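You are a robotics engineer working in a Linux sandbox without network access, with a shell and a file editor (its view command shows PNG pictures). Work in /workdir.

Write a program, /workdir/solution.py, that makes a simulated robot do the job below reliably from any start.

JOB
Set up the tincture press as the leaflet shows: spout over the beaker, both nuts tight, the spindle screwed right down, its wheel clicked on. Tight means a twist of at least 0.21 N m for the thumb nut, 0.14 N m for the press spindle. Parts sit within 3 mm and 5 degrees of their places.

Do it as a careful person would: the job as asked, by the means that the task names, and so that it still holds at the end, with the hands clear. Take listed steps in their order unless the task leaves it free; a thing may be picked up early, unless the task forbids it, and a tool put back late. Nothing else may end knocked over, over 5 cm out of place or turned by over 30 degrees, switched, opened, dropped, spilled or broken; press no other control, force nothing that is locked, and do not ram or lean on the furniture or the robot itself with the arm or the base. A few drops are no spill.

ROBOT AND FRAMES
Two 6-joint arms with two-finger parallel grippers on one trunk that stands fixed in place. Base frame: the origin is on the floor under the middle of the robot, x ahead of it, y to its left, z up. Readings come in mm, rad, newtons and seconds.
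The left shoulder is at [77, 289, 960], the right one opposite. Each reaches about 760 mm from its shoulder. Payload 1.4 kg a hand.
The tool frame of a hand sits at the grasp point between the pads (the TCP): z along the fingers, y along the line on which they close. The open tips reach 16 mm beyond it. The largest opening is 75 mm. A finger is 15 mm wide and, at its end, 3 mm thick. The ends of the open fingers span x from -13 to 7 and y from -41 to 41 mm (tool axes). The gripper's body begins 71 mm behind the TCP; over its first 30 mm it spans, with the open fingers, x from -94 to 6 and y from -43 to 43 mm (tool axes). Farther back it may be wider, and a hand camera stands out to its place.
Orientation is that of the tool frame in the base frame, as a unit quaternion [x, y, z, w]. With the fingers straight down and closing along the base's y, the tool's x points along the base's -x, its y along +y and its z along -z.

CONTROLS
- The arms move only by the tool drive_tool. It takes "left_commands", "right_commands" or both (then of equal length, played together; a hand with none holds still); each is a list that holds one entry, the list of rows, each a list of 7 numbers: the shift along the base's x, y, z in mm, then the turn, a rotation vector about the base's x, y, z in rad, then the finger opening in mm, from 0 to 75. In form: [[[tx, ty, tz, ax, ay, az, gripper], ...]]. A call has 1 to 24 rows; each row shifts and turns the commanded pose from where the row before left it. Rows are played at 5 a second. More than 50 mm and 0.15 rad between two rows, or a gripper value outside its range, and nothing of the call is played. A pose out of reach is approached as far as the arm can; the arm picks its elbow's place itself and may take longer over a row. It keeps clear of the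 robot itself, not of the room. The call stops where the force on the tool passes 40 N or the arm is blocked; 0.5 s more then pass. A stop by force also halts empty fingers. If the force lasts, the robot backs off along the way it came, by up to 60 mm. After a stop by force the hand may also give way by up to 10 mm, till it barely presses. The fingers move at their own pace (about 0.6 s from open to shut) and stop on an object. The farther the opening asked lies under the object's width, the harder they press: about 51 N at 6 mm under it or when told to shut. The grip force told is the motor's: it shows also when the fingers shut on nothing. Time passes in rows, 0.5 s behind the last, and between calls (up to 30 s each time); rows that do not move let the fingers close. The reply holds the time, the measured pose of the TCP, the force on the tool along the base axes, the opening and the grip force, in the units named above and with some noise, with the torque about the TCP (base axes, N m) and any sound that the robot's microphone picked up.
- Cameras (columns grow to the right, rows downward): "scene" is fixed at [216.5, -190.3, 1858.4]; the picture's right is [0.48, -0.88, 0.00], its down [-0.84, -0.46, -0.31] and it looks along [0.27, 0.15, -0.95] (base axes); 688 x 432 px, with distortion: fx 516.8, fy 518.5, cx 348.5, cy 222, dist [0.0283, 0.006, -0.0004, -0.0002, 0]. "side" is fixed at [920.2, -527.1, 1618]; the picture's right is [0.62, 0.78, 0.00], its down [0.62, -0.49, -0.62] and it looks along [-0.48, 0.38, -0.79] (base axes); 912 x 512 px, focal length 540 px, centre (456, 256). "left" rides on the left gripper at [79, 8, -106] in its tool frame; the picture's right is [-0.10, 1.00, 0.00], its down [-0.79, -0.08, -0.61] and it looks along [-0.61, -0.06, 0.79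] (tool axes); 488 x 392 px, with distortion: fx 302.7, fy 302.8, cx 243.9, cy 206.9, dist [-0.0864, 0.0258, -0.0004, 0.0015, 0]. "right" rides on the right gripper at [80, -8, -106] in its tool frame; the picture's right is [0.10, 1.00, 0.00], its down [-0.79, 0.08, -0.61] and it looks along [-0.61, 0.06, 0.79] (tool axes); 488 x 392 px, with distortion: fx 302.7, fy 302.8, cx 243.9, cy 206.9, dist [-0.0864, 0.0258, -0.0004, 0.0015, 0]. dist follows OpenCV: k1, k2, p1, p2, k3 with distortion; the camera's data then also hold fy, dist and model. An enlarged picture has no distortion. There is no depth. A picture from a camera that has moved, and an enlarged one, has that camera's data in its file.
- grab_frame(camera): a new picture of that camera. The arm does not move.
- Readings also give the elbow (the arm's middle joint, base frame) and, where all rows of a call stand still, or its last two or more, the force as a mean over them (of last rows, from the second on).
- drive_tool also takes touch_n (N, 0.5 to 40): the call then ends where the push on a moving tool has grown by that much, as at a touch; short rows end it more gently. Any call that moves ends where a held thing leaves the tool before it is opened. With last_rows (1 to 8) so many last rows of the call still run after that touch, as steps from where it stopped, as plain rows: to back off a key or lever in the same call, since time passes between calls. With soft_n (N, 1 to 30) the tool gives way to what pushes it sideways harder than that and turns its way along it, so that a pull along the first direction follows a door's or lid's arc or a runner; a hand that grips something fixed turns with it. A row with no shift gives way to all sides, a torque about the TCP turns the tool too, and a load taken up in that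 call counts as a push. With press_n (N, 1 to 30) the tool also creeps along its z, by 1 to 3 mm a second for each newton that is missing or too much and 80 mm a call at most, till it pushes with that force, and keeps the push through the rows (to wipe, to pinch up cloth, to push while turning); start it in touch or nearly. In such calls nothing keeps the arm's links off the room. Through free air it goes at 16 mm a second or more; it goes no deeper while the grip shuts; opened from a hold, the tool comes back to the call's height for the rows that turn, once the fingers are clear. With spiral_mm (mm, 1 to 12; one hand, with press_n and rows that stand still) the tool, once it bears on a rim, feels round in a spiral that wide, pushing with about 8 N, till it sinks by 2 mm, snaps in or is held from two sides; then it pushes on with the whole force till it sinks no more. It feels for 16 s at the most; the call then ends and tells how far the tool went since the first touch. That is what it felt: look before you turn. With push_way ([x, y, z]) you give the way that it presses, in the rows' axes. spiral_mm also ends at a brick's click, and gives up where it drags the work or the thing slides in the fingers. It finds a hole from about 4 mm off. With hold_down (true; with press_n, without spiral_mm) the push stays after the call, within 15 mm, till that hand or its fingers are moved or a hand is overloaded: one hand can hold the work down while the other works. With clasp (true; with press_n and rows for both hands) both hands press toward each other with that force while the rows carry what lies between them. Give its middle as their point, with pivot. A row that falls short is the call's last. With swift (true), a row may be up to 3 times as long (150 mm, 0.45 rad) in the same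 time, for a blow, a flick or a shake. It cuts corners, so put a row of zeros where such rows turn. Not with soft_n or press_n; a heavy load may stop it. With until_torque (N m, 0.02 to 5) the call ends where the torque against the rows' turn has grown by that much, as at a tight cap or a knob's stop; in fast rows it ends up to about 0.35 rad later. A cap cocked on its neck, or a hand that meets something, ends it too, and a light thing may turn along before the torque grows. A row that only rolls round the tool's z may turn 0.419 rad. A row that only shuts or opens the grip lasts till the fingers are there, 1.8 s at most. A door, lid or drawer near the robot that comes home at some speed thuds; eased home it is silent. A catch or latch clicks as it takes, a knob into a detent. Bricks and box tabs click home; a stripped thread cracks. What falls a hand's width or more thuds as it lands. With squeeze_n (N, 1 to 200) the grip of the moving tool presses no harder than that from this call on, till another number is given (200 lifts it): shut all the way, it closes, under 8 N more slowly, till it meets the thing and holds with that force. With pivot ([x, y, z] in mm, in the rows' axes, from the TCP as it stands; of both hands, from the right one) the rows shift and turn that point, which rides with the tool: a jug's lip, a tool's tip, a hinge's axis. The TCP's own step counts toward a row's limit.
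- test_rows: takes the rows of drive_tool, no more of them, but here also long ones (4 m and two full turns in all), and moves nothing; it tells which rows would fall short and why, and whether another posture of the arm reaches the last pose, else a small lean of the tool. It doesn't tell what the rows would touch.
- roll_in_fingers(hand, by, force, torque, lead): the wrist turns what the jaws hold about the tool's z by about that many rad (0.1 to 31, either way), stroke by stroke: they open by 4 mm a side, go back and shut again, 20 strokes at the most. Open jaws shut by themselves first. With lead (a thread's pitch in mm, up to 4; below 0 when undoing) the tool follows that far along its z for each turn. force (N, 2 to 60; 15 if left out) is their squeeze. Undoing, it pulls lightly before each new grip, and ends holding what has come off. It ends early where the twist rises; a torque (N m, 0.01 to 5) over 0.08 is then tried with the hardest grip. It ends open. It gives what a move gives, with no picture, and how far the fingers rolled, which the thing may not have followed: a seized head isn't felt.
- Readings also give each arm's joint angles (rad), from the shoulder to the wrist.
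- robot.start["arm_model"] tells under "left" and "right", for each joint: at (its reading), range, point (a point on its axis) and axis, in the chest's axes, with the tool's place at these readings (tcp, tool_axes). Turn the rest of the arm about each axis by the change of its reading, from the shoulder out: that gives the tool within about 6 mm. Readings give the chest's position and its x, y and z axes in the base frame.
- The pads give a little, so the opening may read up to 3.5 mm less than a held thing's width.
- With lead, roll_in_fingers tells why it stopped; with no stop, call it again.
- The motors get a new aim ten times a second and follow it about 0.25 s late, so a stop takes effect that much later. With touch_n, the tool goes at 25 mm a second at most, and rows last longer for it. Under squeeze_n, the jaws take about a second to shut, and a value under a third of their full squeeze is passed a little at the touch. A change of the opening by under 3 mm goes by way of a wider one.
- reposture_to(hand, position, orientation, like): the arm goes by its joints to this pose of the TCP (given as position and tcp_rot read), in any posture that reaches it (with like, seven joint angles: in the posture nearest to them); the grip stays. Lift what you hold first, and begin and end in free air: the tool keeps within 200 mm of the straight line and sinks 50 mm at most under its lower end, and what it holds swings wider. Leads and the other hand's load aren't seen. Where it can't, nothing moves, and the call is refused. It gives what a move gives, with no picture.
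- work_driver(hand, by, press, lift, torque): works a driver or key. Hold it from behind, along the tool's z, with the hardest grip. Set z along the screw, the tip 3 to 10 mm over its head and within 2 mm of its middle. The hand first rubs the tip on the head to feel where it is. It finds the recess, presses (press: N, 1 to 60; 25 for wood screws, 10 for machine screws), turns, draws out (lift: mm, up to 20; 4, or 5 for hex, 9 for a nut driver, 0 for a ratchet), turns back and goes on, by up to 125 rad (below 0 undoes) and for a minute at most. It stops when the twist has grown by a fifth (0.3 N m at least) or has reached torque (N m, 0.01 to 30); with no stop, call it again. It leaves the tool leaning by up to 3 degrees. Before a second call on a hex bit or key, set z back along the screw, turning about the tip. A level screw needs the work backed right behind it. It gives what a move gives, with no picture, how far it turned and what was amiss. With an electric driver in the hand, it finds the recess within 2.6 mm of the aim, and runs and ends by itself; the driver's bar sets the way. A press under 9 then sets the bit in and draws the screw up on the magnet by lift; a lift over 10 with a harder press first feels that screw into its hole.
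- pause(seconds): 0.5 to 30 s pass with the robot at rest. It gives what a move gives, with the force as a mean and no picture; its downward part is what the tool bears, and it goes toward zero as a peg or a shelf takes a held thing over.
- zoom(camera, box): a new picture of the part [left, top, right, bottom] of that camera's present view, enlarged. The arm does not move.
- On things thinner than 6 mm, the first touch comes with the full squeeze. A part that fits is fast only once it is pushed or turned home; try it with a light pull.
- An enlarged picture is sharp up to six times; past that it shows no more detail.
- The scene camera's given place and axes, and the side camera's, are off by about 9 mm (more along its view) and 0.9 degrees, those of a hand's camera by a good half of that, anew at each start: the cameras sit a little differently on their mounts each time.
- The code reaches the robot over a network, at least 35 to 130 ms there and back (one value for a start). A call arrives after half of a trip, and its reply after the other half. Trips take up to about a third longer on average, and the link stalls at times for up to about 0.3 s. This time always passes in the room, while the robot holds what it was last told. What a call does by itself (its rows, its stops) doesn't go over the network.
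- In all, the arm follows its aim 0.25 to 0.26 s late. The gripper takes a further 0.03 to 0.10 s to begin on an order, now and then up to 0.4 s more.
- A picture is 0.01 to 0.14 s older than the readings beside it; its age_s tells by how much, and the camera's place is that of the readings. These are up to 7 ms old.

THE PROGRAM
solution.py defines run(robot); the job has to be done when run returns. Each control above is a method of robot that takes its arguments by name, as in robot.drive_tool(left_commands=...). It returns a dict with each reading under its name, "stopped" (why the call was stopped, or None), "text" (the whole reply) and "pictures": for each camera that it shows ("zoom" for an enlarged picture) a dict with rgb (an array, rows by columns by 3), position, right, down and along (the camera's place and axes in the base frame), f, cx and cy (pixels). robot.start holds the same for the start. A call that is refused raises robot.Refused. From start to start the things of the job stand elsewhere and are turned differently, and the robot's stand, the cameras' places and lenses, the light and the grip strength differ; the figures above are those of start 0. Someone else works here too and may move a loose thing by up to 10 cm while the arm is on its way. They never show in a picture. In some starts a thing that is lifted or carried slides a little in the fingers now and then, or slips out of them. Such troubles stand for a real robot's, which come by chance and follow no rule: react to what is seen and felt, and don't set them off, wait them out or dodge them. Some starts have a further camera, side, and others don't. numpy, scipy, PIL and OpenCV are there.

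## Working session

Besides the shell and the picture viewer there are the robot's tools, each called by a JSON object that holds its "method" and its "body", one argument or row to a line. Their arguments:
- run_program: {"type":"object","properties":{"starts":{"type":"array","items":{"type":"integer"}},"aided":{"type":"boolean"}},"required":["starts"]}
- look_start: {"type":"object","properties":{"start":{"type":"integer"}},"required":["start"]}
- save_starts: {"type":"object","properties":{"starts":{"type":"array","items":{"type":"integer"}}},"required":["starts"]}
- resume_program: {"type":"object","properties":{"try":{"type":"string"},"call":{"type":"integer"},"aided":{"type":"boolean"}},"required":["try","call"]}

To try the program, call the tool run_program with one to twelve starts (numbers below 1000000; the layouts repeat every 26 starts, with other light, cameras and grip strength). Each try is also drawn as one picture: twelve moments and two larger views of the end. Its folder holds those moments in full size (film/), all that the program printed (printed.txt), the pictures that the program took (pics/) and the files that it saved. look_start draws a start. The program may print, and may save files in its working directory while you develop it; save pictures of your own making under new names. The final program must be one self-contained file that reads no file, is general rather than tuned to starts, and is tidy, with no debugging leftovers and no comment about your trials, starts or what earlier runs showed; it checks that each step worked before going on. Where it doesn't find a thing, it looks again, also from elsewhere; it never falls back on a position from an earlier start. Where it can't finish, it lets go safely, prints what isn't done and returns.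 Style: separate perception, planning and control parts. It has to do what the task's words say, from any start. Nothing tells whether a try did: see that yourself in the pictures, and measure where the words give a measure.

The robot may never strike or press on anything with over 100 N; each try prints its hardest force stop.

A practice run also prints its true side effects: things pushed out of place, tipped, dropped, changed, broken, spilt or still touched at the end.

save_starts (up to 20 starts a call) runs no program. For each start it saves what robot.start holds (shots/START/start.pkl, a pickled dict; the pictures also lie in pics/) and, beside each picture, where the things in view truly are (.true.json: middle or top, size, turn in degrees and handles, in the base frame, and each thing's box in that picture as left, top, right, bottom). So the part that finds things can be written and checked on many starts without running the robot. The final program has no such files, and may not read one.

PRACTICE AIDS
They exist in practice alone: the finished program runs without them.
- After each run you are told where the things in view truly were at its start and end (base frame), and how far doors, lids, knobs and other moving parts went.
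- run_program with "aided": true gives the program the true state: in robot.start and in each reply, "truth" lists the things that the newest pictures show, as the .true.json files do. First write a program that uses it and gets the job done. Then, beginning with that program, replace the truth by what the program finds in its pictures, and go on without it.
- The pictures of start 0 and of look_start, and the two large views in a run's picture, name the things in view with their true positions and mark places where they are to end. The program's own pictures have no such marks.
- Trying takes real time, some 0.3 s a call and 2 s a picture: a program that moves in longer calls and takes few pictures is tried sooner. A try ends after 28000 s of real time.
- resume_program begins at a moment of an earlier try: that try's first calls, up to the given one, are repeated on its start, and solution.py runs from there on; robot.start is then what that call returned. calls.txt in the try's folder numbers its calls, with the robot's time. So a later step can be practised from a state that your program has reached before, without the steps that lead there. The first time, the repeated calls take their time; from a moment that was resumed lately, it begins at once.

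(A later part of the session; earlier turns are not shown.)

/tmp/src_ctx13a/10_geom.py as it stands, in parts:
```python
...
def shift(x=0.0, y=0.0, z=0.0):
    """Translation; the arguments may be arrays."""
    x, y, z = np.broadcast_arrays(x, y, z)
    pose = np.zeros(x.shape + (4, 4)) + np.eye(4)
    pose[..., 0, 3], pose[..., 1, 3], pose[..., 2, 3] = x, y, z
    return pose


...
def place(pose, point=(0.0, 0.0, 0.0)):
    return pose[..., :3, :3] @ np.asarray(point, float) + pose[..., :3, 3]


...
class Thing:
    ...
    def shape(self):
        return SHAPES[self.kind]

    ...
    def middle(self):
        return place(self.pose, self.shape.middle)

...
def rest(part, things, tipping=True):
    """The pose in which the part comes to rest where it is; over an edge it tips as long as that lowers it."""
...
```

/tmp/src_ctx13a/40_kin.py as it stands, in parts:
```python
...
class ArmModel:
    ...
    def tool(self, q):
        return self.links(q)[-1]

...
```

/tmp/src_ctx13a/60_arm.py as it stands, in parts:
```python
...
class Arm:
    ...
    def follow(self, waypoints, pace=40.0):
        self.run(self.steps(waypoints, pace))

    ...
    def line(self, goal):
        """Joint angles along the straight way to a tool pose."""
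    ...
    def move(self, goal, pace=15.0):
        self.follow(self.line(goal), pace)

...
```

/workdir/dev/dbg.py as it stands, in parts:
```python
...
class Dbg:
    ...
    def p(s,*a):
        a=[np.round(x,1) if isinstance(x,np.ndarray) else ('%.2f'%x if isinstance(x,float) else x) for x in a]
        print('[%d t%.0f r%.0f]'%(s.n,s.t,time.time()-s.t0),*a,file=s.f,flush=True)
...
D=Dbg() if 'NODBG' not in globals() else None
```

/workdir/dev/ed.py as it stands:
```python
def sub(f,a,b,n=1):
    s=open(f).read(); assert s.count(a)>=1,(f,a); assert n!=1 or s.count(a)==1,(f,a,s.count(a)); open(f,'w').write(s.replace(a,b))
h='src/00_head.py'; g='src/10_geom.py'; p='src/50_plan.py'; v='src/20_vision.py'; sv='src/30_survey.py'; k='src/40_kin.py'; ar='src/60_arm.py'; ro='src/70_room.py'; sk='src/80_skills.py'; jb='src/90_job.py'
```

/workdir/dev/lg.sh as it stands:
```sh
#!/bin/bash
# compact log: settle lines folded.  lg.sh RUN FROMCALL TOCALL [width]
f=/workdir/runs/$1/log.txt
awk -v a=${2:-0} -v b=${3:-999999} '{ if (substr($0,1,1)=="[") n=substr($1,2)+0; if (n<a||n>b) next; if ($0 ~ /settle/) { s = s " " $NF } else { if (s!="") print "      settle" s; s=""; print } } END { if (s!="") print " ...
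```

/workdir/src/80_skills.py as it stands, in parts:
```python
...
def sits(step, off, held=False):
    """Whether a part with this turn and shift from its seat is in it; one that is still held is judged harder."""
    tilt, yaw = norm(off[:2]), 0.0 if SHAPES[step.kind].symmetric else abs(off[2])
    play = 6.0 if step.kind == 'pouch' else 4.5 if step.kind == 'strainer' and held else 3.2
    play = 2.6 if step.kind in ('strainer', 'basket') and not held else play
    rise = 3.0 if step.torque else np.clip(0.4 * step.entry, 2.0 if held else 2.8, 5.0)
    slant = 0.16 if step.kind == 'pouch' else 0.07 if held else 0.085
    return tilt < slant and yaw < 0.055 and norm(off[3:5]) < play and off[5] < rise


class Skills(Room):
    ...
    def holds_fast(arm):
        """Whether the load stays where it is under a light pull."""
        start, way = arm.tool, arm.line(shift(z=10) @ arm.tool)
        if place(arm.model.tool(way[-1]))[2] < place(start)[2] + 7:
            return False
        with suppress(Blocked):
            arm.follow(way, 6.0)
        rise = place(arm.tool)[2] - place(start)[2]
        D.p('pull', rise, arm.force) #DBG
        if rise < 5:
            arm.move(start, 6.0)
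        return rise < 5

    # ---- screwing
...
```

```bash
cd /workdir && cat src/70_room.py
```

```text
# ======================================================================================
# Control: getting about and looking round
# ======================================================================================

PARKED = np.array([-2.2, -0.2, 1.65, 1.4, np.pi / 2, 0.0])
AHEAD = np.array([0.0, -0.2, 1.65, 1.4, np.pi / 2, 0.0])
WHOLE_TABLE = np.array([(x, y, TABLE) for x in (-100, 1050) for y in (-800, 900)])
SEARCH_LOW, SEARCH_HIGH = (-560, -240), (560, 400)
BASE_VIEWS = 7
MM = np.array([1e3, 1e3, 1e3, 1, 1, 1]) #DBG


class Room:
    """What is known of the things on the table, and the means to keep that up to date.

    press holds the base and the parts that are in their places; placed is a part that has been let go on
    the press but is not yet known to be right.
    """

    def __init__(self, robot):
        self.rig = Rig(robot)
        self.arms = self.rig.arms
        self.cameras = {name: given_camera_pose(robot.start['pictures'][name])
                        for name in ('scene', 'side') if name in robot.start['pictures']}
        self.aligned = set()
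        self.things, self.press, self.placed = [], [], None
        self.sightings, self.stands, self.false_finds = [], [], []
        self.vain_searches = 0

    @property
    def models(self):
        return {side: arm.model for side, arm in self.arms.items()}

    @property
    def base(self):
        return self.press[0]

    @property
    def loose(self):
        return [thing for thing in self.things if thing.kind in RESTS and thing not in (*self.press, self.placed)]

    def missing(self):
        """The kinds of the parts whose places are not known."""
        return list((Counter(step.kind for step in STEPS) - Counter(thing.kind for thing in self.things)).elements())

    def others(self, *left_out):
        return [thing for thing in self.things if thing not in left_out]

    def obstacles(self, *left_out):
        return self.others(*left_out) + [TRUNK]

    # ---- getting about

    def travel(self, arm, goal, opening=None, margin=22.0):
        """Takes the arm, with what it holds, round all things to the joint angles goal."""
        things = self.obstacles()
        arm.opening = arm.opening if opening is None else opening
        width = arm.width if arm.load else max(arm.opening, arm.width)
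        if arm_clearance(arm.model, goal, things, arm.opening) < -3:
            raise Setback(f'the {arm.side} arm has no room where it is to go')
        path = plan_path(arm.model, arm.q, goal, lambda q: arm_clearance(arm.model, q, things, width, arm.load), margin)
        if not arm.aim_known:
            arm.reset_aim()
        postures = np.vstack([arm.q, arm.steps(path, 32.0 if arm.load else 45.0)])
        try:
            arm.run(postures[1:])
        except Blocked:
            arm.model.barred.append(postures[min(sweep(postures, arm.q).argmin() + 1, len(postures) - 1)])
            arm.retrace(postures)
            raise
        if not arm.aim_known:
            arm.reset_aim()

    def come_down_to(self, arm, tool, opening=None):
        """Travels to a tool pose, arriving from as far above as the arm reaches."""
        rise = next((rise for rise in (26, 18, 10) if arm.reaches(shift(z=rise) @ tool)), 0)
        self.travel(arm, arm.joints(shift(z=rise) @ tool), opening)
        if rise:
            arm.move(tool, 10.0)

    def swing(self, arm, posture=PARKED):
        """Brings the arm to a resting posture; parked, it is out of the other's way and out of the cameras' views."""
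        for last_try in (False, False, True):
            try:
                if abs(arm.q - posture).max() > 0.2:
                    self.travel(arm, posture, margin=35.0)
                return
            except Setback:
                if last_try:
                    raise
                arm.back_off()

    def use(self, side):
        self.swing(self.arms['left' if side == 'right' else 'right'])
        return self.arms[side]

    # ---- looking round

    def look(self, camera, pose, area):
        """A view from above on the points of area, joined from enlarged pictures, with the robot left blank."""
        whole = self.rig.lens(camera, pose)
        pixels = whole.pixels(area)
        low, high = np.clip([pixels.min(0) - 10, pixels.max(0) + 10], 0, whole.size)
        counts = np.ceil((high - low + 1) / whole.size * 0.9 * TOP_VIEW_SCALE / whole.scale(area.mean(0))).astype(int)
        magnification = 0.93 * (whole.size * counts / (high - low + 1)).min()
        tiles = [self.rig.zoom(camera, low + (high - low) * (np.array(tile) + 0.5) / counts, magnification)
                 for tile in np.ndindex(*counts)]
        picture = top_view(tiles, pose, area)
        for hull in TRUNK_HULLS + [hull for arm in self.arms.values() for hull in arm.model.hulls(arm.q, arm.width)]:
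            picture.blank_out(hull)
        return picture

    def fixed_views(self, area):
        """(camera, picture) for the fixed cameras, with the arms first aside and then ahead."""
        for posture, camera in itertools.product((PARKED, AHEAD), self.cameras):
            for arm in self.arms.values():
                self.swing(arm, posture)
            yield camera, self.look(camera, self.cameras[camera], area)

    def views(self):
        """(picture, part of the table) for views of the workplace from ever other places, at last from the hands."""
        frame = workplace(self.things)
        corners = apply(frame, box_corners((*SEARCH_LOW, 0), (*SEARCH_HIGH, 70)))
        for camera, picture in self.fixed_views(corners):
            if camera not in self.aligned:
                self.move_camera(camera, picture, align_camera(picture, self.others(*self.loose)))
            yield picture, (frame, SEARCH_LOW, SEARCH_HIGH)
        for spot in grid(np.eye(4), SEARCH_LOW, SEARCH_HIGH, 300):
            with suppress(Setback):
                arm, low, high = self.look_at(place(frame, spot), self.obstacles()), spot[:2] - 180, spot[:2] + 180
                corners = apply(frame, box_corners((*low, 0), (*high, 0)))
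                yield self.look(arm.side, arm.tool @ arm.model.mount, corners), (frame, low, high)

    def move_camera(self, camera, picture, move):
        D.p('camera', camera, as_vector(inverse(picture.pose) @ move @ picture.pose) * MM) #DBG
        picture.move_camera(move)
        self.cameras[camera] = move @ self.cameras[camera]
        self.aligned.add(camera)

    def plausible(self, part):
        """Whether a find is within reach, and has not twice turned out to be nothing."""
        reach = min(norm((part.middle - place(model.root))[:2]) for model in self.models.values())
        return reach < 780 and sum(other.kind == part.kind and norm(other.middle - part.middle) < 15
                                   for other in self.false_finds) < 2

    def forget(self, part):
        self.things.remove(part)
        self.false_finds.append(part)

    def add_parts(self, picture, area):
        """Notes the missing parts that a picture shows; doubtful ones only if a hand's camera confirms them."""
        doubts = 0
        for score, part in find_parts(picture, self.missing, self.things, area):
            D.p('found', part.kind, score, part.middle, np.degrees(lean(part.pose)), self.plausible(part)) #DBG
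            if self.plausible(part) and score > LIKELY and upright(part):
                self.things.append(part)
            elif self.plausible(part) and self.sightings and doubts < 4:
                doubts += 1
                with suppress(Setback):
                    self.look_closer(part)
        D.p('missing', self.missing(), D.pic('top', picture.halved, self.things)) #DBG

    def look_at(self, point, things):
        """Brings a hand's camera over a point on the table; returns that arm."""
        view = plan_view(self.models, point, things, len(self.false_finds) + 3 * self.vain_searches)
        if view is None:
            raise Setback('no hand gets a view of the place')
        arm = self.use(view[0])
        self.travel(arm, view[1], 75, margin=40)
        return arm

    def look_closer(self, find):
        """Notes the part that is at the place of a doubtful find, or else that there is none."""
        picture = self.look_at(find.middle, self.obstacles() + [find]).picture(find.middle, find.shape.radius + 55)
        area = on_table(*find.middle[:2], 0), (-25, -25), (25, 25)
        score, part = next(find_parts(picture, lambda: [find.kind], self.things, area), (0, find))
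        D.p('closer', score, part.middle, np.degrees(lean(part.pose)), D.true(part), D.pic('closer', picture, [part])) #DBG
        (self.things if score > DOUBTFUL else self.false_finds).append(part)

    def survey(self):
        """The first look: finds the base, the boards, the leaflet and such parts as are in sight."""
        for camera, picture in self.fixed_views(WHOLE_TABLE):
            try:
                base, move = find_base(picture)
                self.move_camera(camera, picture, move)
                fixed = find_boards(picture, base)
            except Setback:
                self.aligned.clear()
                continue
            frame = workplace(fixed)
            self.things, self.press = [base, *fixed, find_leaflet(picture, frame)[1]], [base]
            return self.add_parts(picture, (frame, SEARCH_LOW, SEARCH_HIGH))
        raise Setback('the base and the boards are not in sight')

    def search(self, press_moved=False):
        """Checks that the known things are still there, and looks for the missing parts till all are found."""
        for count, (picture, area) in enumerate(self.views()):
            if count == 0:
                self.check_parts(picture)
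                self.check_press(picture, press_moved)
            if self.missing():
                self.add_parts(picture, area)
            if not self.missing():
                self.vain_searches = 0
                return
        self.vain_searches += 1
        self.false_finds.clear()

    def check_parts(self, picture):
        for part in self.loose:
            if picture.sees(part) and not self.perched(part):
                thing = locate(picture, part, self.others(part), 10)[1]
                score = conviction(picture, thing, neighbours(part, self.others(part)))
                score += likeness(picture, thing, self.things)
                D.p('check', part.kind, score, thing.middle - part.middle) #DBG
                if score < (0.3 if upright(part) else 0.17):
                    self.things.remove(part)

    def check_press(self, picture, press_moved):
        """If the press has moved, it is measured anew by both hands."""
        group = self.press + [self.placed] * bool(self.placed)
        move, score = refind(picture, self.press, 130, 0.8)
        change = as_vector(inverse(self.base.pose) @ move @ self.base.pose)
        D.p('check press', score, change * MM, D.pic('press', picture.halved, moved(group, move))) #DBG
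        if score > 0.3 and (press_moved or norm(change[3:]) > 8 or abs(change[2]) > 0.05):
            self.shift_press(move)
            self.add_stand()
            for side in self.arms:
                self.sight_base_from_views(side, max(2, BASE_VIEWS - self.count_sightings(side)))

    def perched(self, part):
        """Whether a part lies on the press and not on the table."""
        return part.middle[2] - place(rest(part, self.things), part.shape.middle)[2] > 9

    # ---- calibration

    def add_stand(self):
        self.stands.append((*place(self.base.pose)[:2], heading(self.base.pose)))

    def count_sightings(self, side):
        return sum(sighting[0] == side for sighting in self.sightings)

    def shift_press(self, move):
        for thing in self.press + [self.placed] * bool(self.placed):
            thing.pose = move @ thing.pose

    def calibrate_mount(self, arm):
        """Measures where the hand's camera sits, from pictures of the fingers; tells whether that worked."""
        pictures, openings = [], []
        for opening in (30, 75):
            arm.set_fingers(opening)
            picture = arm.picture(place(arm.tool), 45)
            picture.pose, picture.mount = arm.model.mount, None
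            pictures.append(picture)
            openings.append(arm.width)
        mount, score = measure_mount(pictures, openings)
        D.p('mount', arm.side, score, as_vector(inverse(arm.model.mount) @ mount) * MM) #DBG
        if score > 0.45:
            arm.model.mount = mount
        return score > 0.45

    def sight_base(self, arm):
        """Measures the base with the hand's camera and calibrates anew; tells whether the base was found."""
        reach = (70, 40, 25)[min(2, self.count_sightings(arm.side))]
        picture = arm.picture(place(self.base.pose @ SIGHT_POINT), 110 + reach)
        hiders = self.others(*self.press)
        found = moved(self.press, slide_search(picture, self.press, reach, hiders)[0])
        move, score = fit([picture], found, found[0].pose @ SIGHT_POINT, [0.1] * 3 + [20] * 3, hiders,
                          (8, 6, 6, 4, 4, 2.5, 1.5, 1.2))
        D.p('sight', arm.side, score, as_vector(inverse(self.base.pose) @ move @ found[0].pose) * MM, D.pic('sight', picture, moved(found, move), hiders)) #DBG
        if score < 0.3:
            return False
        seen = inverse(picture.pose) @ move @ found[0].pose
        self.sightings.append((arm.side, len(self.stands) - 1, arm.read, arm.torques, arm.slack, seen))
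        models, stands = calibrate(self.models, self.sightings, self.stands)
        for side, model in models.items():
            self.arms[side].model = model
        self.shift_press(on_table(*stands[-1]) @ inverse(self.base.pose))
        return True

    def sight_base_from_views(self, side, count):
        """Looks at the base from so many places, and from spare ones where that fails."""
        arm, seen = self.use(side), 0
        views = plan_base_views(arm.model, self.base.pose, self.obstacles(), count + 4)
        views, spares = views[:count], views[count:]
        while views:
            view = views.pop(int(sweep(np.array(views), arm.q).argmin()))
            with suppress(Setback):
                self.travel(arm, view, 75, margin=40)
                seen += self.sight_base(arm)
            if spares and seen + len(views) < count:
                views.append(spares.pop(0))

    def calibrate_arms(self):
        """Calibrates both arms on the base, and carries the correction of its place over to all that was seen."""
        self.add_stand()
        supposed = self.base.pose
        for side, arm in self.arms.items():
            for posture in (arm.q, AHEAD, PARKED):
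                self.swing(arm, posture)
                if self.calibrate_mount(arm):
                    break
            self.sight_base_from_views(side, BASE_VIEWS)
            D.p('cal', side, np.round(arm.model.error * np.r_[[1e3] * 18, MM, MM, 1, 1, 1], 1).tolist(), place(self.base.pose), np.degrees(heading(self.base.pose))) #DBG
        if len(self.sightings) < 4:
            raise Setback('the cameras on the hands do not find the base')
        move = self.base.pose @ inverse(supposed)
        for thing in self.others(self.base):
            thing.pose = move @ thing.pose
        for camera in self.aligned:
            self.cameras[camera] = move @ self.cameras[camera]
```

```bash
cd /workdir && grep -a -h "\] pull " runs/0{34,37,38,40}_start*/log.txt | awk '{print $5}' | sort -n | tr '\n' ' '; echo; dev/lg.sh 040_start136 690 745 170 | grep -v -E "settle|check|rest|CHECK" | head -40; dev/lg.sh 040_start141 400 530 170 | grep -v -E "settle|check|rest|CHECK|reset aim" | head -120
```

```text
0.07 0.22 0.28 0.30 0.31 0.31 0.38 0.39 0.42 0.44 0.45 0.46 0.48 0.49 0.50 0.51 0.55 0.55 0.56 0.56 0.57 0.57 0.58 0.60 0.60 0.61 0.62 0.63 0.64 0.65 0.70 0.71 0.76 0.76 0.77 0.77 0.78 0.78 0.81 0.83 0.83 0.83 0.84 0.84 0.85 0.86 0.87 0.87 0.87 0.92 0.93 0.97 1.10 1.13 1.17 1.18 1.30 1.32 1.49 1.69 2.97 3.50 4.05 4.43 4.89 6.09 7.80 9.48 11.34 11.49 
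[691 t1147] press 0.60 1 drift [5.2 -0.1 -2.5 -1.6 -1. 0.9] ['#200', '#201']
[691 t1147] placed 0.70 [0.2 5.8 -0. 0.4 0.4 0.7] #202
[691 t1147] DONE second nut tight want [410. 55.2 925.6]
[691 t1147] transfer spindle to [288.2 -43.4 740.] lean 0.00
[693 t1155] take spindle right cost 1.16 tilt -15.00 open 45.40 back [0. 0. 45.]
[694 t1156] reset aim True [0. 0. 0. 0. 0. 0.]
[697 t1163] inspect spindle 0.63 shift [0.6 -2.3 0.6] at [547.1 -245.6 782.1] lean 0.74 #203
[699 t1164] between 0.47 [-4.4 21.7 0.1 -1.7 -0.3 0.2]
[700 t1166] width 26.80 27.40
[701 t1167] pull 2.97 [-3.9 -0.3 -3.8]
[704 t1170] SETBACK the spindle is stuck on the press
[717 t1180] reset aim True [0.3 0.7 0.4 -0.1 -0.2 0.1]
[721 t1186] press 0.61 1 drift [1.9 6.1 -2.1 0.2 -0.7 0.9] ['#205', '#206']
[721 t1186] placed 0.00 [-7.9 23.2 -859.4 -192.4 -335.1 -150.7] #207
[721 t1186] SETBACK the spindle is not on the press
[732 t1193] found spindle 0.55 [544.7 -243.7 781.5] 0.49 True
[732 t1193] missing [] #209
[732 t1193] transfer spindle to [288.2 -43.4 740.] lean 0.00
[732 t1193] take spindle right cost 1.94 tilt -0.00 open 45.40 back [0. 0. 45.]
[733 t1197] reset aim True [1.4 -0.5 -0.3 0.2 -0.3 0.1]
[737 t1205] inspect spindle 0.60 shift [1.4 -3.2 0.9] at [546. -246.9 782.4] lean 0.34 #210
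[740 t1208] between 0.54 [9.9 8.5 -0.2 -0.5 1.3 -0.8]
[743 t1212] width 26.70 27.40
[401 t606] inspect sleeve 0.91 shift [-1.7 0. 2.] at [251.8 -131.5 770.9] lean 0.32 #119
[403 t608] between 0.93 [4.5 -1.3 -0.2 0. -0.5 0.1]
[407 t613] width 19.40 19.80
[409 t614] load 0.84 [2.7 -4.7 -0.7 -0.7 -0. -0.2] w 19.40 #120
[409 t614] bring 3.21 0.00
[414 t620] load 0.79 [-0.1 1.5 -0. -0.2 0. 0.2] w 19.40 #121
[415 t620] press 0.57 1 drift [-2.6 4.5 -14.5 1. 2.4 -1.4] ['#122', '#123']
[417 t623] hover [8.2 -4. 13.1 -0.4 0. 89.8]
[418 t624] entered [6.2 -3.4 13.1 -0.2 0.5 87.4]
[419 t642] TEXT the right tool went since the first touch: [0.9, 0.2, -1.0]
[419 t642] pressed [1.6 3.5 12.8] the right tool went since the first touch: [0.9, 0.2, -1.0]
[420 t642] felt [110.2 -29.7 14.3 2.5 6. 88.] 
[421 t642] load 0.77 [-7.5 120.1 2.8 0.4 0.1 -0.7] w 19.30 #124
[422 t642] press 0.62 1 drift [-1.8 3.4 1.7 1.4 2.2 -3.3] ['#125', '#126']
[422 t642] inserted [-4.3 10.5 -1.5 0.3 0.9 89.8]
[424 t644] load 0.77 [-0.4 0.4 0.2 0. -0. -0.1] w 19.30 #127
[425 t644] press 0.62 1 drift [-6. 6. -5.9 1.1 1.8 -2.8] ['#128', '#129']
[426 t645] hover [10.8 -4.9 -2.1 -0.3 0.2 90.1]
[427 t647] entered [4.1 -2.5 -2.1 -0.3 0.2 88.4]
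[428 t664] TEXT the right tool went since the first touch: [1.0, 0.2, -0.8]
[428 t664] pressed [2.4 2.7 10.1] the right tool went since the first touch: [1.0, 0.2, -0.8]
[429 t665] felt [114.4 -26.4 15.7 2.1 6. 89.3] 
[430 t667] lowered [37.7 -14.5 -3.2 1.6 6.2 87.8] [-5.4 -3.8 0.6]
[431 t672] wiggled [28.8 -4.6 4.9 -0. 6.3 88.4]
[432 t674] lowered [30.1 -6.5 4.3 0.3 6.3 87.5] [-0.5 -0.7 5.]
[433 t674] load 0.76 [-0.1 102.8 -0. 0.6 0. -0.8] w 19.30 #130
[434 t674] press 0.64 1 drift [-5. 6. 1.6 -0.7 2.1 -3.7] ['#131', '#132']
[434 t674] inserted [-70. 21.2 -3.2 0.7 1.1 88.8]
[436 t675] load 0.76 [-0.6 2.6 0.3 -0.1 -0. 0.1] w 19.30 #133
[437 t675] press 0.63 1 drift [-6.5 7.1 -4.3 -0.8 2.4 -2.6] ['#134', '#135']
[440 t679] hover [11.3 -0.1 -8. 0. 1.2 89.2]
[441 t681] entered [8.4 0.9 -8.3 0.2 1.1 87.9]
[442 t698] TEXT the right tool went since the first touch: [0.9, 0.1, -0.7]
[442 t698] pressed [3.2 2.8 8.9] the right tool went since the first touch: [0.9, 0.1, -0.7]
[443 t699] felt [146.7 -29.3 4.4 3.3 9.3 89.6] 
[444 t702] lowered [43.2 -20.5 -1.8 3.4 9. 87.8] [-3.9 -3.1 -1.9]
[445 t707] wiggled [32.1 -11.1 0.8 1.4 7.2 88.4]
[446 t708] lowered [30.4 -11.2 0.4 1.6 7.1 87.3] [-2.9 -2.8 3.1]
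[447 t708] load 0.78 [0.3 104. -0.3 0.5 0. -0.6] w 19.30 #136
[448 t708] press 0.62 1 drift [-2.5 7.1 -3.5 -1. 2. -2.4] ['#137', '#138']
[448 t708] inserted [-73.9 16.3 -0.7 0.5 3. 87.3]
[450 t709] load 0.80 [0.1 1.8 -0.1 -0. 0. 0.1] w 19.30 #139
[451 t709] press 0.64 1 drift [3.4 3.7 3.2 -0.7 2.9 -3.2] ['#140', '#141']
[453 t713] hover [3.8 1.4 -3.3 -0.5 -0.7 89.3]
[454 t714] entered [3. 1.7 -2.9 0.1 0.9 88.6]
[455 t732] TEXT the right tool went since the first touch: [0.6, 0.9, -1.0]
[455 t732] pressed [0. 1.5 5.6] the right tool went since the first touch: [0.6, 0.9, -1.0]
[456 t733] felt [171. -52.7 25.5 3.8 13.2 89.8] 
[457 t735] lowered [54.1 -18.9 0.5 4. 12.8 87.7] [-3.7 -2.9 -1.6]
[458 t741] wiggled [27.1 -8.3 0.3 1.4 6.2 88.1]
[459 t742] lowered [27. -8.1 0.5 1.5 6.4 87.4] [1.2 0.5 5.3]
[460 t742] load 0.83 [0.7 145.4 -0.7 0.6 -0. -0.8] w 18.80 #142
[461 t742] press 0.66 1 drift [3.6 5.5 -0.3 -0.6 3.2 -3.3] ['#143', '#144']
[461 t742] inserted [-113.6 27.8 3.7 -0.5 -0.5 88.]
[463 t743] load 0.84 [0.4 8.2 -0.3 -0.1 -0. 0.2] w 18.80 #145
[464 t743] press 0.65 1 drift [2.8 4.8 0.9 -0.4 3.3 -2.7] ['#146', '#147']
[466 t747] hover [3.1 2.1 -3.6 -0.1 2. 88.5]
[467 t748] entered [8.9 1.1 -3. 0.8 4.6 87.9]
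[468 t749] lowered [33.9 -13. 0.5 2.1 6.5 88.9] [2.5 3. 3.6]
[469 t755] wiggled [22.7 -7.6 -0.3 1.2 4.6 88.9]
[470 t756] lowered [31.1 -10.3 0.3 2. 7. 88.2] [0.6 -0.4 4.9]
[471 t756] load 0.82 [0.7 3.6 -0.7 -0.2 0.1 0.2] w 18.80 #148
[472 t756] press 0.62 1 drift [-0.1 5.6 -2.1 -0.3 0.5 -0.4] ['#149', '#150']
[472 t756] inserted [30.3 -11. 3.3 1.9 9.7 85.9]
[474 t757] load 0.85 [-0.1 0. 0.1 0. -0. -0.] w 18.80 #151
[475 t757] press 0.62 1 drift [0.3 2.3 0.8 -0.3 0.2 -1.9] ['#152', '#153']
[480 t763] hover [9.8 -12.2 11.3 -0.2 -1. 89.8]
[481 t765] entered [0.9 -8.6 11.3 0.1 -0.2 85.6]
[482 t774] TEXT the right tool went since the first touch: [0.7, -0.3, -73.9]
[482 t774] pressed [-5.4 -5. 7.] the right tool went since the first touch: [0.7, -0.3, -73.9]
[483 t775] felt [-2.5 -5.6 5.8 0.2 -0.5 12.1] 
[484 t777] lowered [2.2 -2.4 0.7 -0.1 -0. 2.1] [-2.4 -1.2 6.9]
[485 t777] load 0.79 [1.6 75.9 -1.6 -0.8 0.1 1.7] w 18.80 #154
[486 t777] press 0.50 4 drift [1.2 2.8 -8.4 -0. 2.2 -0.1] ['#155', '#156']
[486 t777] inserted [-72.5 14.9 10. -0.7 -3.2 -0.3]
[487 t781] SETBACK the sleeve does not go in
[488 t782] pull 11.49 [-0.5 -0.8 -2.6]
[489 t782] load 0.81 [-0. -1.6 0.1 -0.3 0. 0.5] w 18.80 #157
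[492 t786] load 0.82 [-0.5 -0.4 0.6 0. -0.1 -0.] w 18.80 #158
[493 t788] down [336.8 25.4 769.4] [6.6 -2.4 1.7 -0. 1.5 0.4]
[507 t801] take sleeve left cost 0.80 tilt -30.00 open 37.80 back [0. 0. 45.]
[511 t811] inspect sleeve 0.77 shift [0.7 0.4 1.5] at [337.6 25.8 770.5] lean 0.49 #160
[513 t812] between 0.87 [-3.7 -4.2 -0.6 -0.5 -0.6 0.1]
[515 t815] width 19.30 19.80
[517 t816] load 0.78 [-3.2 2.8 1.8 0.9 0.1 -1.] w 19.30 #161
[517 t816] bring 3.23 0.00
[520 t820] load 0.77 [-0.1 2. 0.1 -0.1 -0.3 0.2] w 19.30 #162
[521 t820] press 0.55 1 drift [2.3 1.2 -0.1 -0.9 -0.9 -1.2] ['#163', '#164']
[523 t823] hover [-13.1 -3.3 19.4 0.7 0.1 88.7]
[524 t824] entered [-11.5 2.3 19.6 1.2 0.1 86.]
[525 t834] TEXT the left tool went since the first touch: [-0.2, 1.0, -82.8]
[525 t834] pressed [0.3 0.4 2.9] the left tool went since the first touch: [-0.2, 1.0, -82.8]
[526 t835] felt [-3.5 22.9 23. -0.8 1.7 3.5] 
[527 t836] lowered [1.5 -4.1 6.3 0.4 0.7 2.7] [4.9 -1.4 4.3]
[528 t841] wiggled [1.2 -7.6 2.3 0.6 1.3 2.4]
[529 t842] lowered [-1.1 -7.2 2.3 0.3 0.8 1.8] [-2.6 1.6 3.1]
[530 t842] load 0.64 [2.9 0.8 -1.6 -0.1 0.1 0.1] w 18.90 #165
```

```bash
cd /workdir && grep -n "def rest" -B2 -A48 src/10_geom.py; grep -n "def ground" -A22 src/10_geom.py | head -40; python3 dev/ld.py 040_start141 "122,123,128,129" 2 620
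```

```text
323-
324-
325:def resting_poses(kind, angle, turns):
326-    """Poses, one for each turn about the vertical, of a part that leans by angle on the plane z = 0."""
327-    poses = turns @ spin('y', angle) @ shift(*-SHAPES[kind].middle)
328-    return shift(z=-apply(poses[0], SHAPES[kind].skin)[:, 2].min()) @ poses
329-
330-
331-def ground(points, things):
332-    """Height of the table, a board or the base's plate under each point."""
333-    height = np.full(points.shape[:-1], TABLE)
334-    for thing in things:
335-        if thing.kind in ('board', 'base'):
336-            corner = thing.shape.boxes[0, 1]
337-            inside = (corner[:2] - abs(apply(inverse(thing.pose), points)[..., :2])).min(-1)
338-            height = np.maximum(height, TABLE + corner[2] * np.clip(inside / 2 + 0.5, 0, 1))
339-    return height
340-
341-
342:def rest(part, things, tipping=True):
343-    """The pose in which the part comes to rest where it is; over an edge it tips as long as that lowers it."""
344-    pose = levelled(part)
345-    points = apply(pose, part.shape.skin) - part.middle
346-    if not tipping:
347-        return shift(z=ground(part.middle[None], things)[0] - part.middle[2] - points[:, 2].min()) @ pose
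348-    points = points[points[:, 2] < points[:, 2].min() + 20]
349-    ways, tips = np.arange(24) * np.pi / 12, np.radians(np.arange(0, 36, 2))
350-    turns = spin('z', ways)[:, None] @ spin('y', tips) @ spin('z', -ways)[:, None]
351-    tipped = apply(turns, points) + part.middle
352-    rises = (ground(tipped, things) - tipped[..., 2]).max(-1)
353-    falling = np.cumprod(rises < np.minimum.accumulate(rises, 1) + 0.6, 1) > 0
354-    best = np.unravel_index(np.where(falling, rises + 2 * tips, np.inf).argmin(), rises.shape)
355-    return shift(*part.middle + rises[best] * UP) @ turns[best] @ shift(*-part.middle) @ pose
356-
357-
358-FINGERTIP = 16.0
359-FINGER_BACK = (-72, -57, -52, -39, -17, 8, 16), (-96, -96, -75, -50, -30, -10, -3)
360-FINGER_THICKNESS = (-44, -26, -11, 1, 16), (25, 14, 8, 5, 3)
361-
362-
363-def finger_balls():
364-    """Balls (x, y, z, radius) that fill the finger on the +y side of the shut hand."""
365-    balls, z = [], FINGERTIP - 2
366-    while z > -72:
367-        r = max(2.0, np.interp(z, *FINGER_THICKNESS) / 2)
368-        back = np.interp(z, *FINGER_BACK)
369-        balls += [(x, r, z, r) for x in np.linspace(back + r, 7 - r, 1 + int((7 - back) / (1.7 * r)))]
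370-        z -= 1.7 * r
371-    return np.array(balls)
372-
373-
374-FINGER = finger_balls()
375-PALM = np.array([(x, y, -81, 11) for x in np.linspace(-85, -3, 6) for y in np.linspace(-34, 34, 5)]
376-                + [(-44, 0, z, 31) for z in (-105, -130)] + [(x, 0, -122, 12) for x in range(-10, 70, 15)]
377-                + [(85, 0, -120, 26), (-44, 0, -185, 56)], float)
378-
379-
380-def hand_balls(opening):
381-    finger = FINGER + [0, opening / 2, 0, 0]
382-    return np.vstack([finger, finger * [1, -1, 1, 1], PALM])
383-
384-
385-def ball_corners(centres, radii):
386-    """Points whose hull holds the balls."""
387-    ways = np.array([way for way in itertools.product((-1, 0, 1), repeat=3) if any(way)])
388-    ways = 1.1 * ways / norm(ways, axis=1, keepdims=True)
389-    return (np.array(centres)[:, None] + np.reshape(radii, (-1, 1, 1)) * ways).reshape(-1, 3)
390-
331:def ground(points, things):
332-    """Height of the table, a board or the base's plate under each point."""
333-    height = np.full(points.shape[:-1], TABLE)
334-    for thing in things:
335-        if thing.kind in ('board', 'base'):
336-            corner = thing.shape.boxes[0, 1]
337-            inside = (corner[:2] - abs(apply(inverse(thing.pose), points)[..., :2])).min(-1)
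338-            height = np.maximum(height, TABLE + corner[2] * np.clip(inside / 2 + 0.5, 0, 1))
339-    return height
340-
341-
342-def rest(part, things, tipping=True):
343-    """The pose in which the part comes to rest where it is; over an edge it tips as long as that lowers it."""
344-    pose = levelled(part)
345-    points = apply(pose, part.shape.skin) - part.middle
346-    if not tipping:
347-        return shift(z=ground(part.middle[None], things)[0] - part.middle[2] - points[:, 2].min()) @ pose
348-    points = points[points[:, 2] < points[:, 2].min() + 20]
349-    ways, tips = np.arange(24) * np.pi / 12, np.radians(np.arange(0, 36, 2))
350-    turns = spin('z', ways)[:, None] @ spin('y', tips) @ spin('z', -ways)[:, None]
351-    tipped = apply(turns, points) + part.middle
352-    rises = (ground(tipped, things) - tipped[..., 2]).max(-1)
353-    falling = np.cumprod(rises < np.minimum.accumulate(rises, 1) + 0.6, 1) > 0
```

View /tmp/m.png

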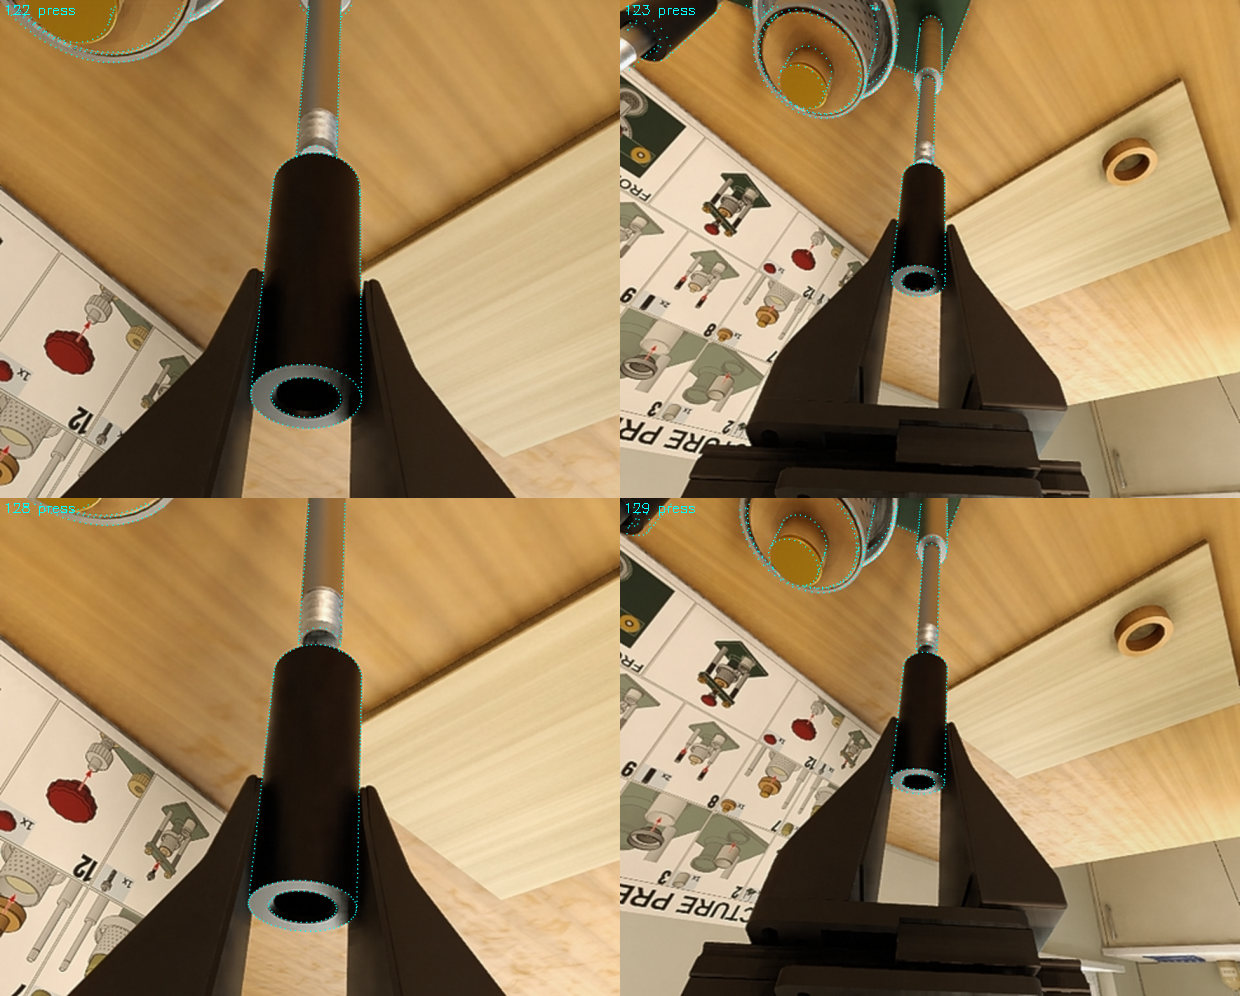

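```bash
cd /workdir && cat > /tmp/e1.py <<'EOF'
exec(open('/workdir/dev/ed.py').read())
sub(ro,'''        return part.middle[2] - place(rest(part, self.things), part.shape.middle)[2] > 9
''','''        rests = np.array([rest(part, self.things, tipping) for tipping in (False, True)])
        return part.middle[2] - place(rests, part.shape.middle)[:, 2].max() > 9
''')
sub(sk,'''        """Whether the load stays where it is under a light pull."""
        start, way = arm.tool, arm.line(shift(z=10) @ arm.tool)
        if place(arm.model.tool(way[-1]))[2] < place(start)[2] + 7:
            return False
        with suppress(Blocked):
            arm.follow(way, 6.0)
        rise = place(arm.tool)[2] - place(start)[2]
        D.p('pull', rise, arm.force) #DBG
        if rise < 5:
            arm.move(start, 6.0)
        return rise < 5
''','''        """Whether the load stays where it is under a light pull; if it gives a little, the pull is made longer."""
        start = arm.tool
        for lift, give in ((10, 2), (16, 5)):
            way = arm.line(shift(z=lift) @ start)
            if place(arm.model.tool(way[-1]))[2] < place(start)[2] + 7:
                break
            with suppress(Blocked):
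                arm.follow(way, 6.0)
            rise = place(arm.tool)[2] - place(start)[2]
            D.p('pull', rise, arm.force) #DBG
            if rise < give:
                arm.move(start, 6.0)
                return True
            if rise > 5:
                break
        return False
''')
sub(sk,'''    play = 6.0 if step.kind == 'pouch' else 4.5''','''    play = 6.0 if step.kind in ('pouch', 'sleeve') else 4.5''')
sub(sk,'''    slant = 0.16 if step.kind == 'pouch' else''','''    slant = 0.16 if step.kind in ('pouch', 'sleeve') else''')
EOF
python3 /tmp/e1.py; grep -a "\] pull 3.50" -B6 -A8 runs/0{34,37,38,40}_start*/log.txt | grep -v settle | cut -c1-200; head -c 1500 runs/040_start135/calls.txt; grep -c . runs/040_start135/calls.txt; grep -i -E "stop|thud|left the" runs/040_start140/calls.txt | cut -c1-200 | head
```

```text
runs/038_start109/log.txt-[961 t1700 r3088] entered [-6.1 -5.2 -1.8  0.7 -0.8 16.9]
runs/038_start109/log.txt-[962 t1700 r3090] load 0.64 [ 0.1 -1.7 -0.1 -0.1  0.   0.3] w 28.60 #247
runs/038_start109/log.txt-[963 t1700 r3093] press 0.65 1 drift [ 7.9  5.5  7.7  2.8 -6.3  3.2] ['#248', '#249']
runs/038_start109/log.txt-[963 t1700 r3093] on thread [ -0.8 -11.4  -5.9  -1.7   4.9  12.2]
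runs/038_start109/log.txt-[965 t1703 r3102] load 0.66 [-1.7  0.4  0.9  0.   0.   0. ] w 28.60 #250
runs/038_start109/log.txt-[966 t1703 r3106] press 0.39 4 drift [-24.3 -10.    7.7   4.3 -13.1   5.6] ['#251', '#252']
runs/038_start109/log.txt:[967 t1706 r3109] pull 3.50 [-6.7 -1.6 -3.6]
runs/038_start109/log.txt-[972 t1716 r3118] Traceback (most recent call last):
runs/038_start109/log.txt-  File "solution.py", line 3035, in run
runs/038_start109/log.txt-    try: _run(robot)
runs/038_start109/log.txt-         ~~~~^^^^^^^
runs/038_start109/log.txt-  File "solution.py", line 2942, in run
runs/038_start109/log.txt-    job.work()
runs/038_start109/log.txt-    ~~~~~~~~^^
runs/038_start109/log.txt-  File "solution.py", line 2763, in work
1 0.8 s reposture_to
2 5.6 s drive_tool
3 6.4 s reposture_to
4 10.8 s drive_tool
5 10.9 s zoom
6 11.0 s zoom
7 11.1 s zoom
8 11.2 s zoom
9 11.3 s zoom
10 11.4 s zoom
11 11.5 s zoom
12 11.6 s zoom
13 11.7 s zoom
14 11.8 s zoom
15 11.9 s zoom
16 12.0 s zoom
17 12.1 s zoom
18 12.2 s zoom
19 12.2 s zoom
20 12.4 s zoom
21 43.6 s drive_tool
22 43.6 s zoom
23 44.7 s drive_tool
24 44.7 s zoom
25 45.7 s reposture_to
26 49.1 s drive_tool
27 52.3 s drive_tool
28 52.4 s zoom
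29 53.9 s drive_tool
30 53.9 s zoom
31 55.8 s drive_tool
32 56.9 s pause
33 58.0 s pause
34 58.1 s zoom
35 62.3 s drive_tool
36 66.3 s drive_tool
37 67.4 s pause
38 67.5 s zoom
39 70.8 s drive_tool
40 71.8 s pause
41 71.9 s zoom
42 73.5 s drive_tool
43 73.6 s zoom
44 78.1 s drive_tool
45 82.2 s drive_tool
46 83.3 s pause
47 83.4 s zoom
48 84.9 s drive_tool
49 85.0 s zoom
50 86.4 s drive_tool
51 86.5 s zoom
52 90.8 s drive_tool
53 95.0 s drive_tool
54 95.9 s reposture_to
55 101.1 s drive_tool
56 101.2 s zoom
57 104.4 s drive_tool
58 105.5 s pause
59 105.6 s zoom
60 110.0 s drive_tool
61 113.8 s drive_tool
62 113.9 s zoom
63 117.2 s drive_tool
64 118.3 s pause
65 118.4 s zoom
66 120.3 s drive_tool
67 120.4 s zoom
68 122.2 s drive_tool
69 122.3 s zoom
70 127.5 s drive_tool
71 132.3 s drive_tool
72 132.4 s zoom
73 138.6 s drive_tool
74 142.2 s drive_tool
75 142.3 s zoom
76 144.3 s drive_tool
77 144.4 s zoom
78 145.5 s drive_tool
79 146.5 s drive_tool
80 147.9 s drive_tool
81 148.0 s zoom
82 152.7 s drive_tool
83 157.1 s 1059
```

```bash
cd /workdir && dev/lg.sh 040_start140 160 300 170 | grep -v -E "settle|check |rest|CHECK|reset aim" | head -70; dev/lg.sh 040_start135 565 600 170 | grep -v -E "settle|check |rest|CHECK|reset aim" | head -20; grep -a -h tighten runs/040_*/log.txt | cut -c1-160
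```

```text
[160 t271] press 0.67 1 drift [-5.9 -1.4 2.4 -0.5 0.5 -0.3] ['#49', '#50']
[160 t271] inserted [1.1 4.7 2.4 0. 0.4 -0.7]
[165 t275] press 0.72 1 drift [-7.7 -3.2 0.2 0.8 -0.1 0.2] ['#51', '#52']
[165 t275] placed 0.56 [14.3 13.6 5.5 -0.2 0.8 -0.5] #53
[165 t275] DONE pan on the pedestal want [384.6 395.2 821.5]
[165 t275] transfer basket to [499.2 94.3 748.] lean 0.00
[166 t279] take basket right cost 2.83 tilt 45.00 open 75.00 back [0. 0. 45.]
[172 t292] inspect basket 0.09 shift [-19.9 21.5 1.6] at [660.7 7.9 770.6] lean 96.06 #54
[172 t292] SETBACK the basket is not where it was
[183 t302] found basket 0.21 [889.9 191.2 768.9] 100.07 False
[183 t302] missing ['basket'] #56
[189 t302] found basket 0.22 [707.1 -27.3 769.3] 89.90 True
[193 t327] closer 0 [707.1 -27.3 769.3] 89.90 #57
[193 t327] found basket 0.21 [690.9 -34.7 769.1] 90.61 True
[200 t348] closer 0 [690.9 -34.7 769.1] 90.61 #58
[200 t348] missing ['basket'] #59
[212 t359] found basket 0.21 [889.9 191.3 768.8] 99.96 False
[212 t359] missing ['basket'] #60
[218 t359] found basket 0.22 [707. -27.1 769.3] 90.23 True
[225 t385] closer 0 [707. -27.1 769.3] 90.23 #61
[225 t385] found basket 0.21 [690.8 -34.7 769.] 90.65 True
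[232 t407] closer 0 [690.8 -34.7 769.] 90.65 #62
[232 t407] missing ['basket'] #63
[237 t420] found basket 0.45 [-0.7 501.7 774.1] 12.25 True
[237 t420] missing [] #64
[237 t420] take basket left cost 1.13 tilt -0.00 open 75.00 back [0. 0. 45.]
[239 t427] inspect basket 0.77 shift [1.1 1.4 3.6] at [0.4 503.1 777.7] lean 12.65 #65
[240 t429] TEXT left hand out of reach, approached as far as the arm can: row 3 (row 3: the arm would meet the robot's body; short by 11.0 mm and 0.0 rad)
[240 t429] TROUBLE left hand out of reach, approached as far as the arm can: row 3 (row 3: the arm would meet the robot's body; short by 11.0 mm and 0.0 rad)
[241 t430] SETBACK the left arm was stopped: out of reach
[252 t433] take basket left cost 0.66 tilt 24.00 open 75.00 back [0. 0. 45.]
[254 t441] inspect basket 0.57 shift [0.5 -1.2 -2.3] at [0.9 501.9 775.5] lean 11.89 #67
[256 t442] between 0.80 [23. 1.8 -0.7 0.6 0.1 1.4]
[258 t445] width 57.50 58
[259 t447] STOP drive_tool stopped in row 3 (left hand): the held thing left the tool; the commanded pose is now the measured one
[260 t448] SETBACK the basket has slipped out of the fingers
[271 t451] missing ['basket'] #69
[277 t451] found basket 0.22 [707.1 -27.3 769.4] 89.73 False
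[277 t451] found basket 0.22 [690.9 -34.7 769.1] 90.60 False
[277 t451] missing ['basket'] #70
[289 t477] found basket 0.21 [889.8 191.3 768.9] 99.95 False
[289 t477] missing ['basket'] #71
[295 t477] found basket 0.22 [706.9 -27.3 769.3] 90.10 False
[295 t477] found basket 0.21 [690.8 -34.8 769.] 90.72 False
[295 t477] missing ['basket'] #72
[569 t856] press 0.53 1 drift [-3.5 6.2 -6.5 -0.7 -0.2 -0.2] ['#157', '#158']
[569 t856] placed 0.80 [-13.8 -20. -0. 0.7 -0.1 0.4] #159
[569 t856] DONE bar on the posts want [459.6 -147.7 912.3]
[569 t856] take nut right cost 3.38 tilt -0.00 open 47.60 back [0. 0. 45.]
[571 t860] inspect nut 0.55 shift [0.8 -0.1 -0.3] at [394.2 -326.1 747.6] lean 1.05 #160
[573 t862] between 0.61 [-7.1 16.2 -0.2 0.2 -0.3 0.6]
[576 t865] width 28.70 29.60
[578 t866] load 0.21 [-9.2 20.3 1. 2. 4.2 2.5] w 21.40 #161
[578 t866] SETBACK the nut is no longer held
[592 t872] found nut 0.68 [384. -319.8 747.9] 0.25 True
[592 t872] missing [] #163
[592 t872] take nut right cost 3.96 tilt -15.00 open 47.60 back [0. 0. 45.]
[594 t881] inspect nut 0.52 shift [0.2 -1. 0.3] at [384.2 -320.8 748.3] lean 0.06 #164
[596 t882] between 0.72 [-3.5 2.4 1.6 -0. 0.9 0.1]
[599 t886] width 28.60 29.60
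[484 t746 r1477] tighten [11. 17. 21. 25. 29. 30. 26. 21. 23. 25. 28. 29. 34. 40.] turned 304 [4.9 2.7 1.4] lag6 50.1
[623 t999 r1989] tighten [10. 10. 23. 22. 24. 24. 29. 30. 40.] turned 178 [-5.2  3.3 -0.1] lag6 -48.3
[861 t1333 r2578] tighten [10. 11. 17. 15. 16. 15. 13. 23. 31.] turned 200 [ 1.5 -5.7  2.2] lag6 -32.8
[701 t1097 r1741] tighten [ 7. 19. 17. 21. 26. 27. 33. 26. 37. 46.] turned 202 [5.  0.2 1.6] lag6 54.9
[919 t1428 r2364] tighten [15. 22. 16. 20. 33. 34.] turned 117 [ 6.  -0.6  2.8] lag6 42.5
[1030 t1615 r2714] tighten [ 9. 10.  8. 12. 11. 12. 15. 18. 17. 35.] turned 230 [ 7.2 -1.5  2.9] lag6 28.6
[540 t858 r1610] tighten [10. 17. 21. 23. 27. 29. 31. 38.] turned 157 [ 5.5 -3.1  1.7] lag6 -51.2
[686 t1144 r2226] tighten [15. 18. 19. 21. 25. 24. 20. 23. 29. 30. 40.] turned 230 [ 0.3 -1.4  0.1] lag6 -50.0
[861 t1421 r2721] tighten [11. 18. 14. 17. 19. 17. 18. 22. 19. 20. 50.] turned 221 [ 4.9 -3.4  2.2] lag6 -61.4
[563 t856 r1569] tighten [ 1.  5. -1. 20.  5. 16. 13. 19. 25. 30. 32.] turned 249 [ 4.3 -7.9  2.6] lag6 -33.9
[677 t1093 r2056] tighten [15. 21. 19. 19. 24. 31. 33.] turned 127 [-4.6  1.4  0.1] lag6 -52.7
[783 t1281 r2400] tighten [11. 12. 14. 19. 20. 23.] turned 122 [ 1.7 -1.6  1.9] lag6 -34.0
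[604 t936 r1723] tighten [13. 15. 14. 13. 17. 19. 19. 22. 29. 29. 34. 40.] turned 247 [-4.  -0.6  0.2] lag6 -52.2
[743 t1176 r2237] tighten [12. 14. 22. 23. 23. 26. 34. 29. 26. 24. 26. 28. 33. 40.] turned 302 [5.1 0.2 2.2] lag6 -53.3
[864 t1368 r2598] tighten [12. 17. 19. 14. 21. 17. 20. 14. 35.] turned 185 [5.2 1.2 2.8] lag6 -46.6
[695 t1137 r2070] tighten [ 9. 18. 23. 23. 30. 30.] turned 118 [6.2 1.5 1.8] lag6 38.6
[812 t1366 r2536] tighten [11. 17. 20. 24. 28. 30. 36.] turned 138 [2.9 0.2 1.8] lag6 43.9
[912 t1546 r2906] tighten [12. 11. 14. 19. 17. 16. 19. 29. 39.] turned 194 [ 6.2 -0.2  2.7] lag6 38.5
```

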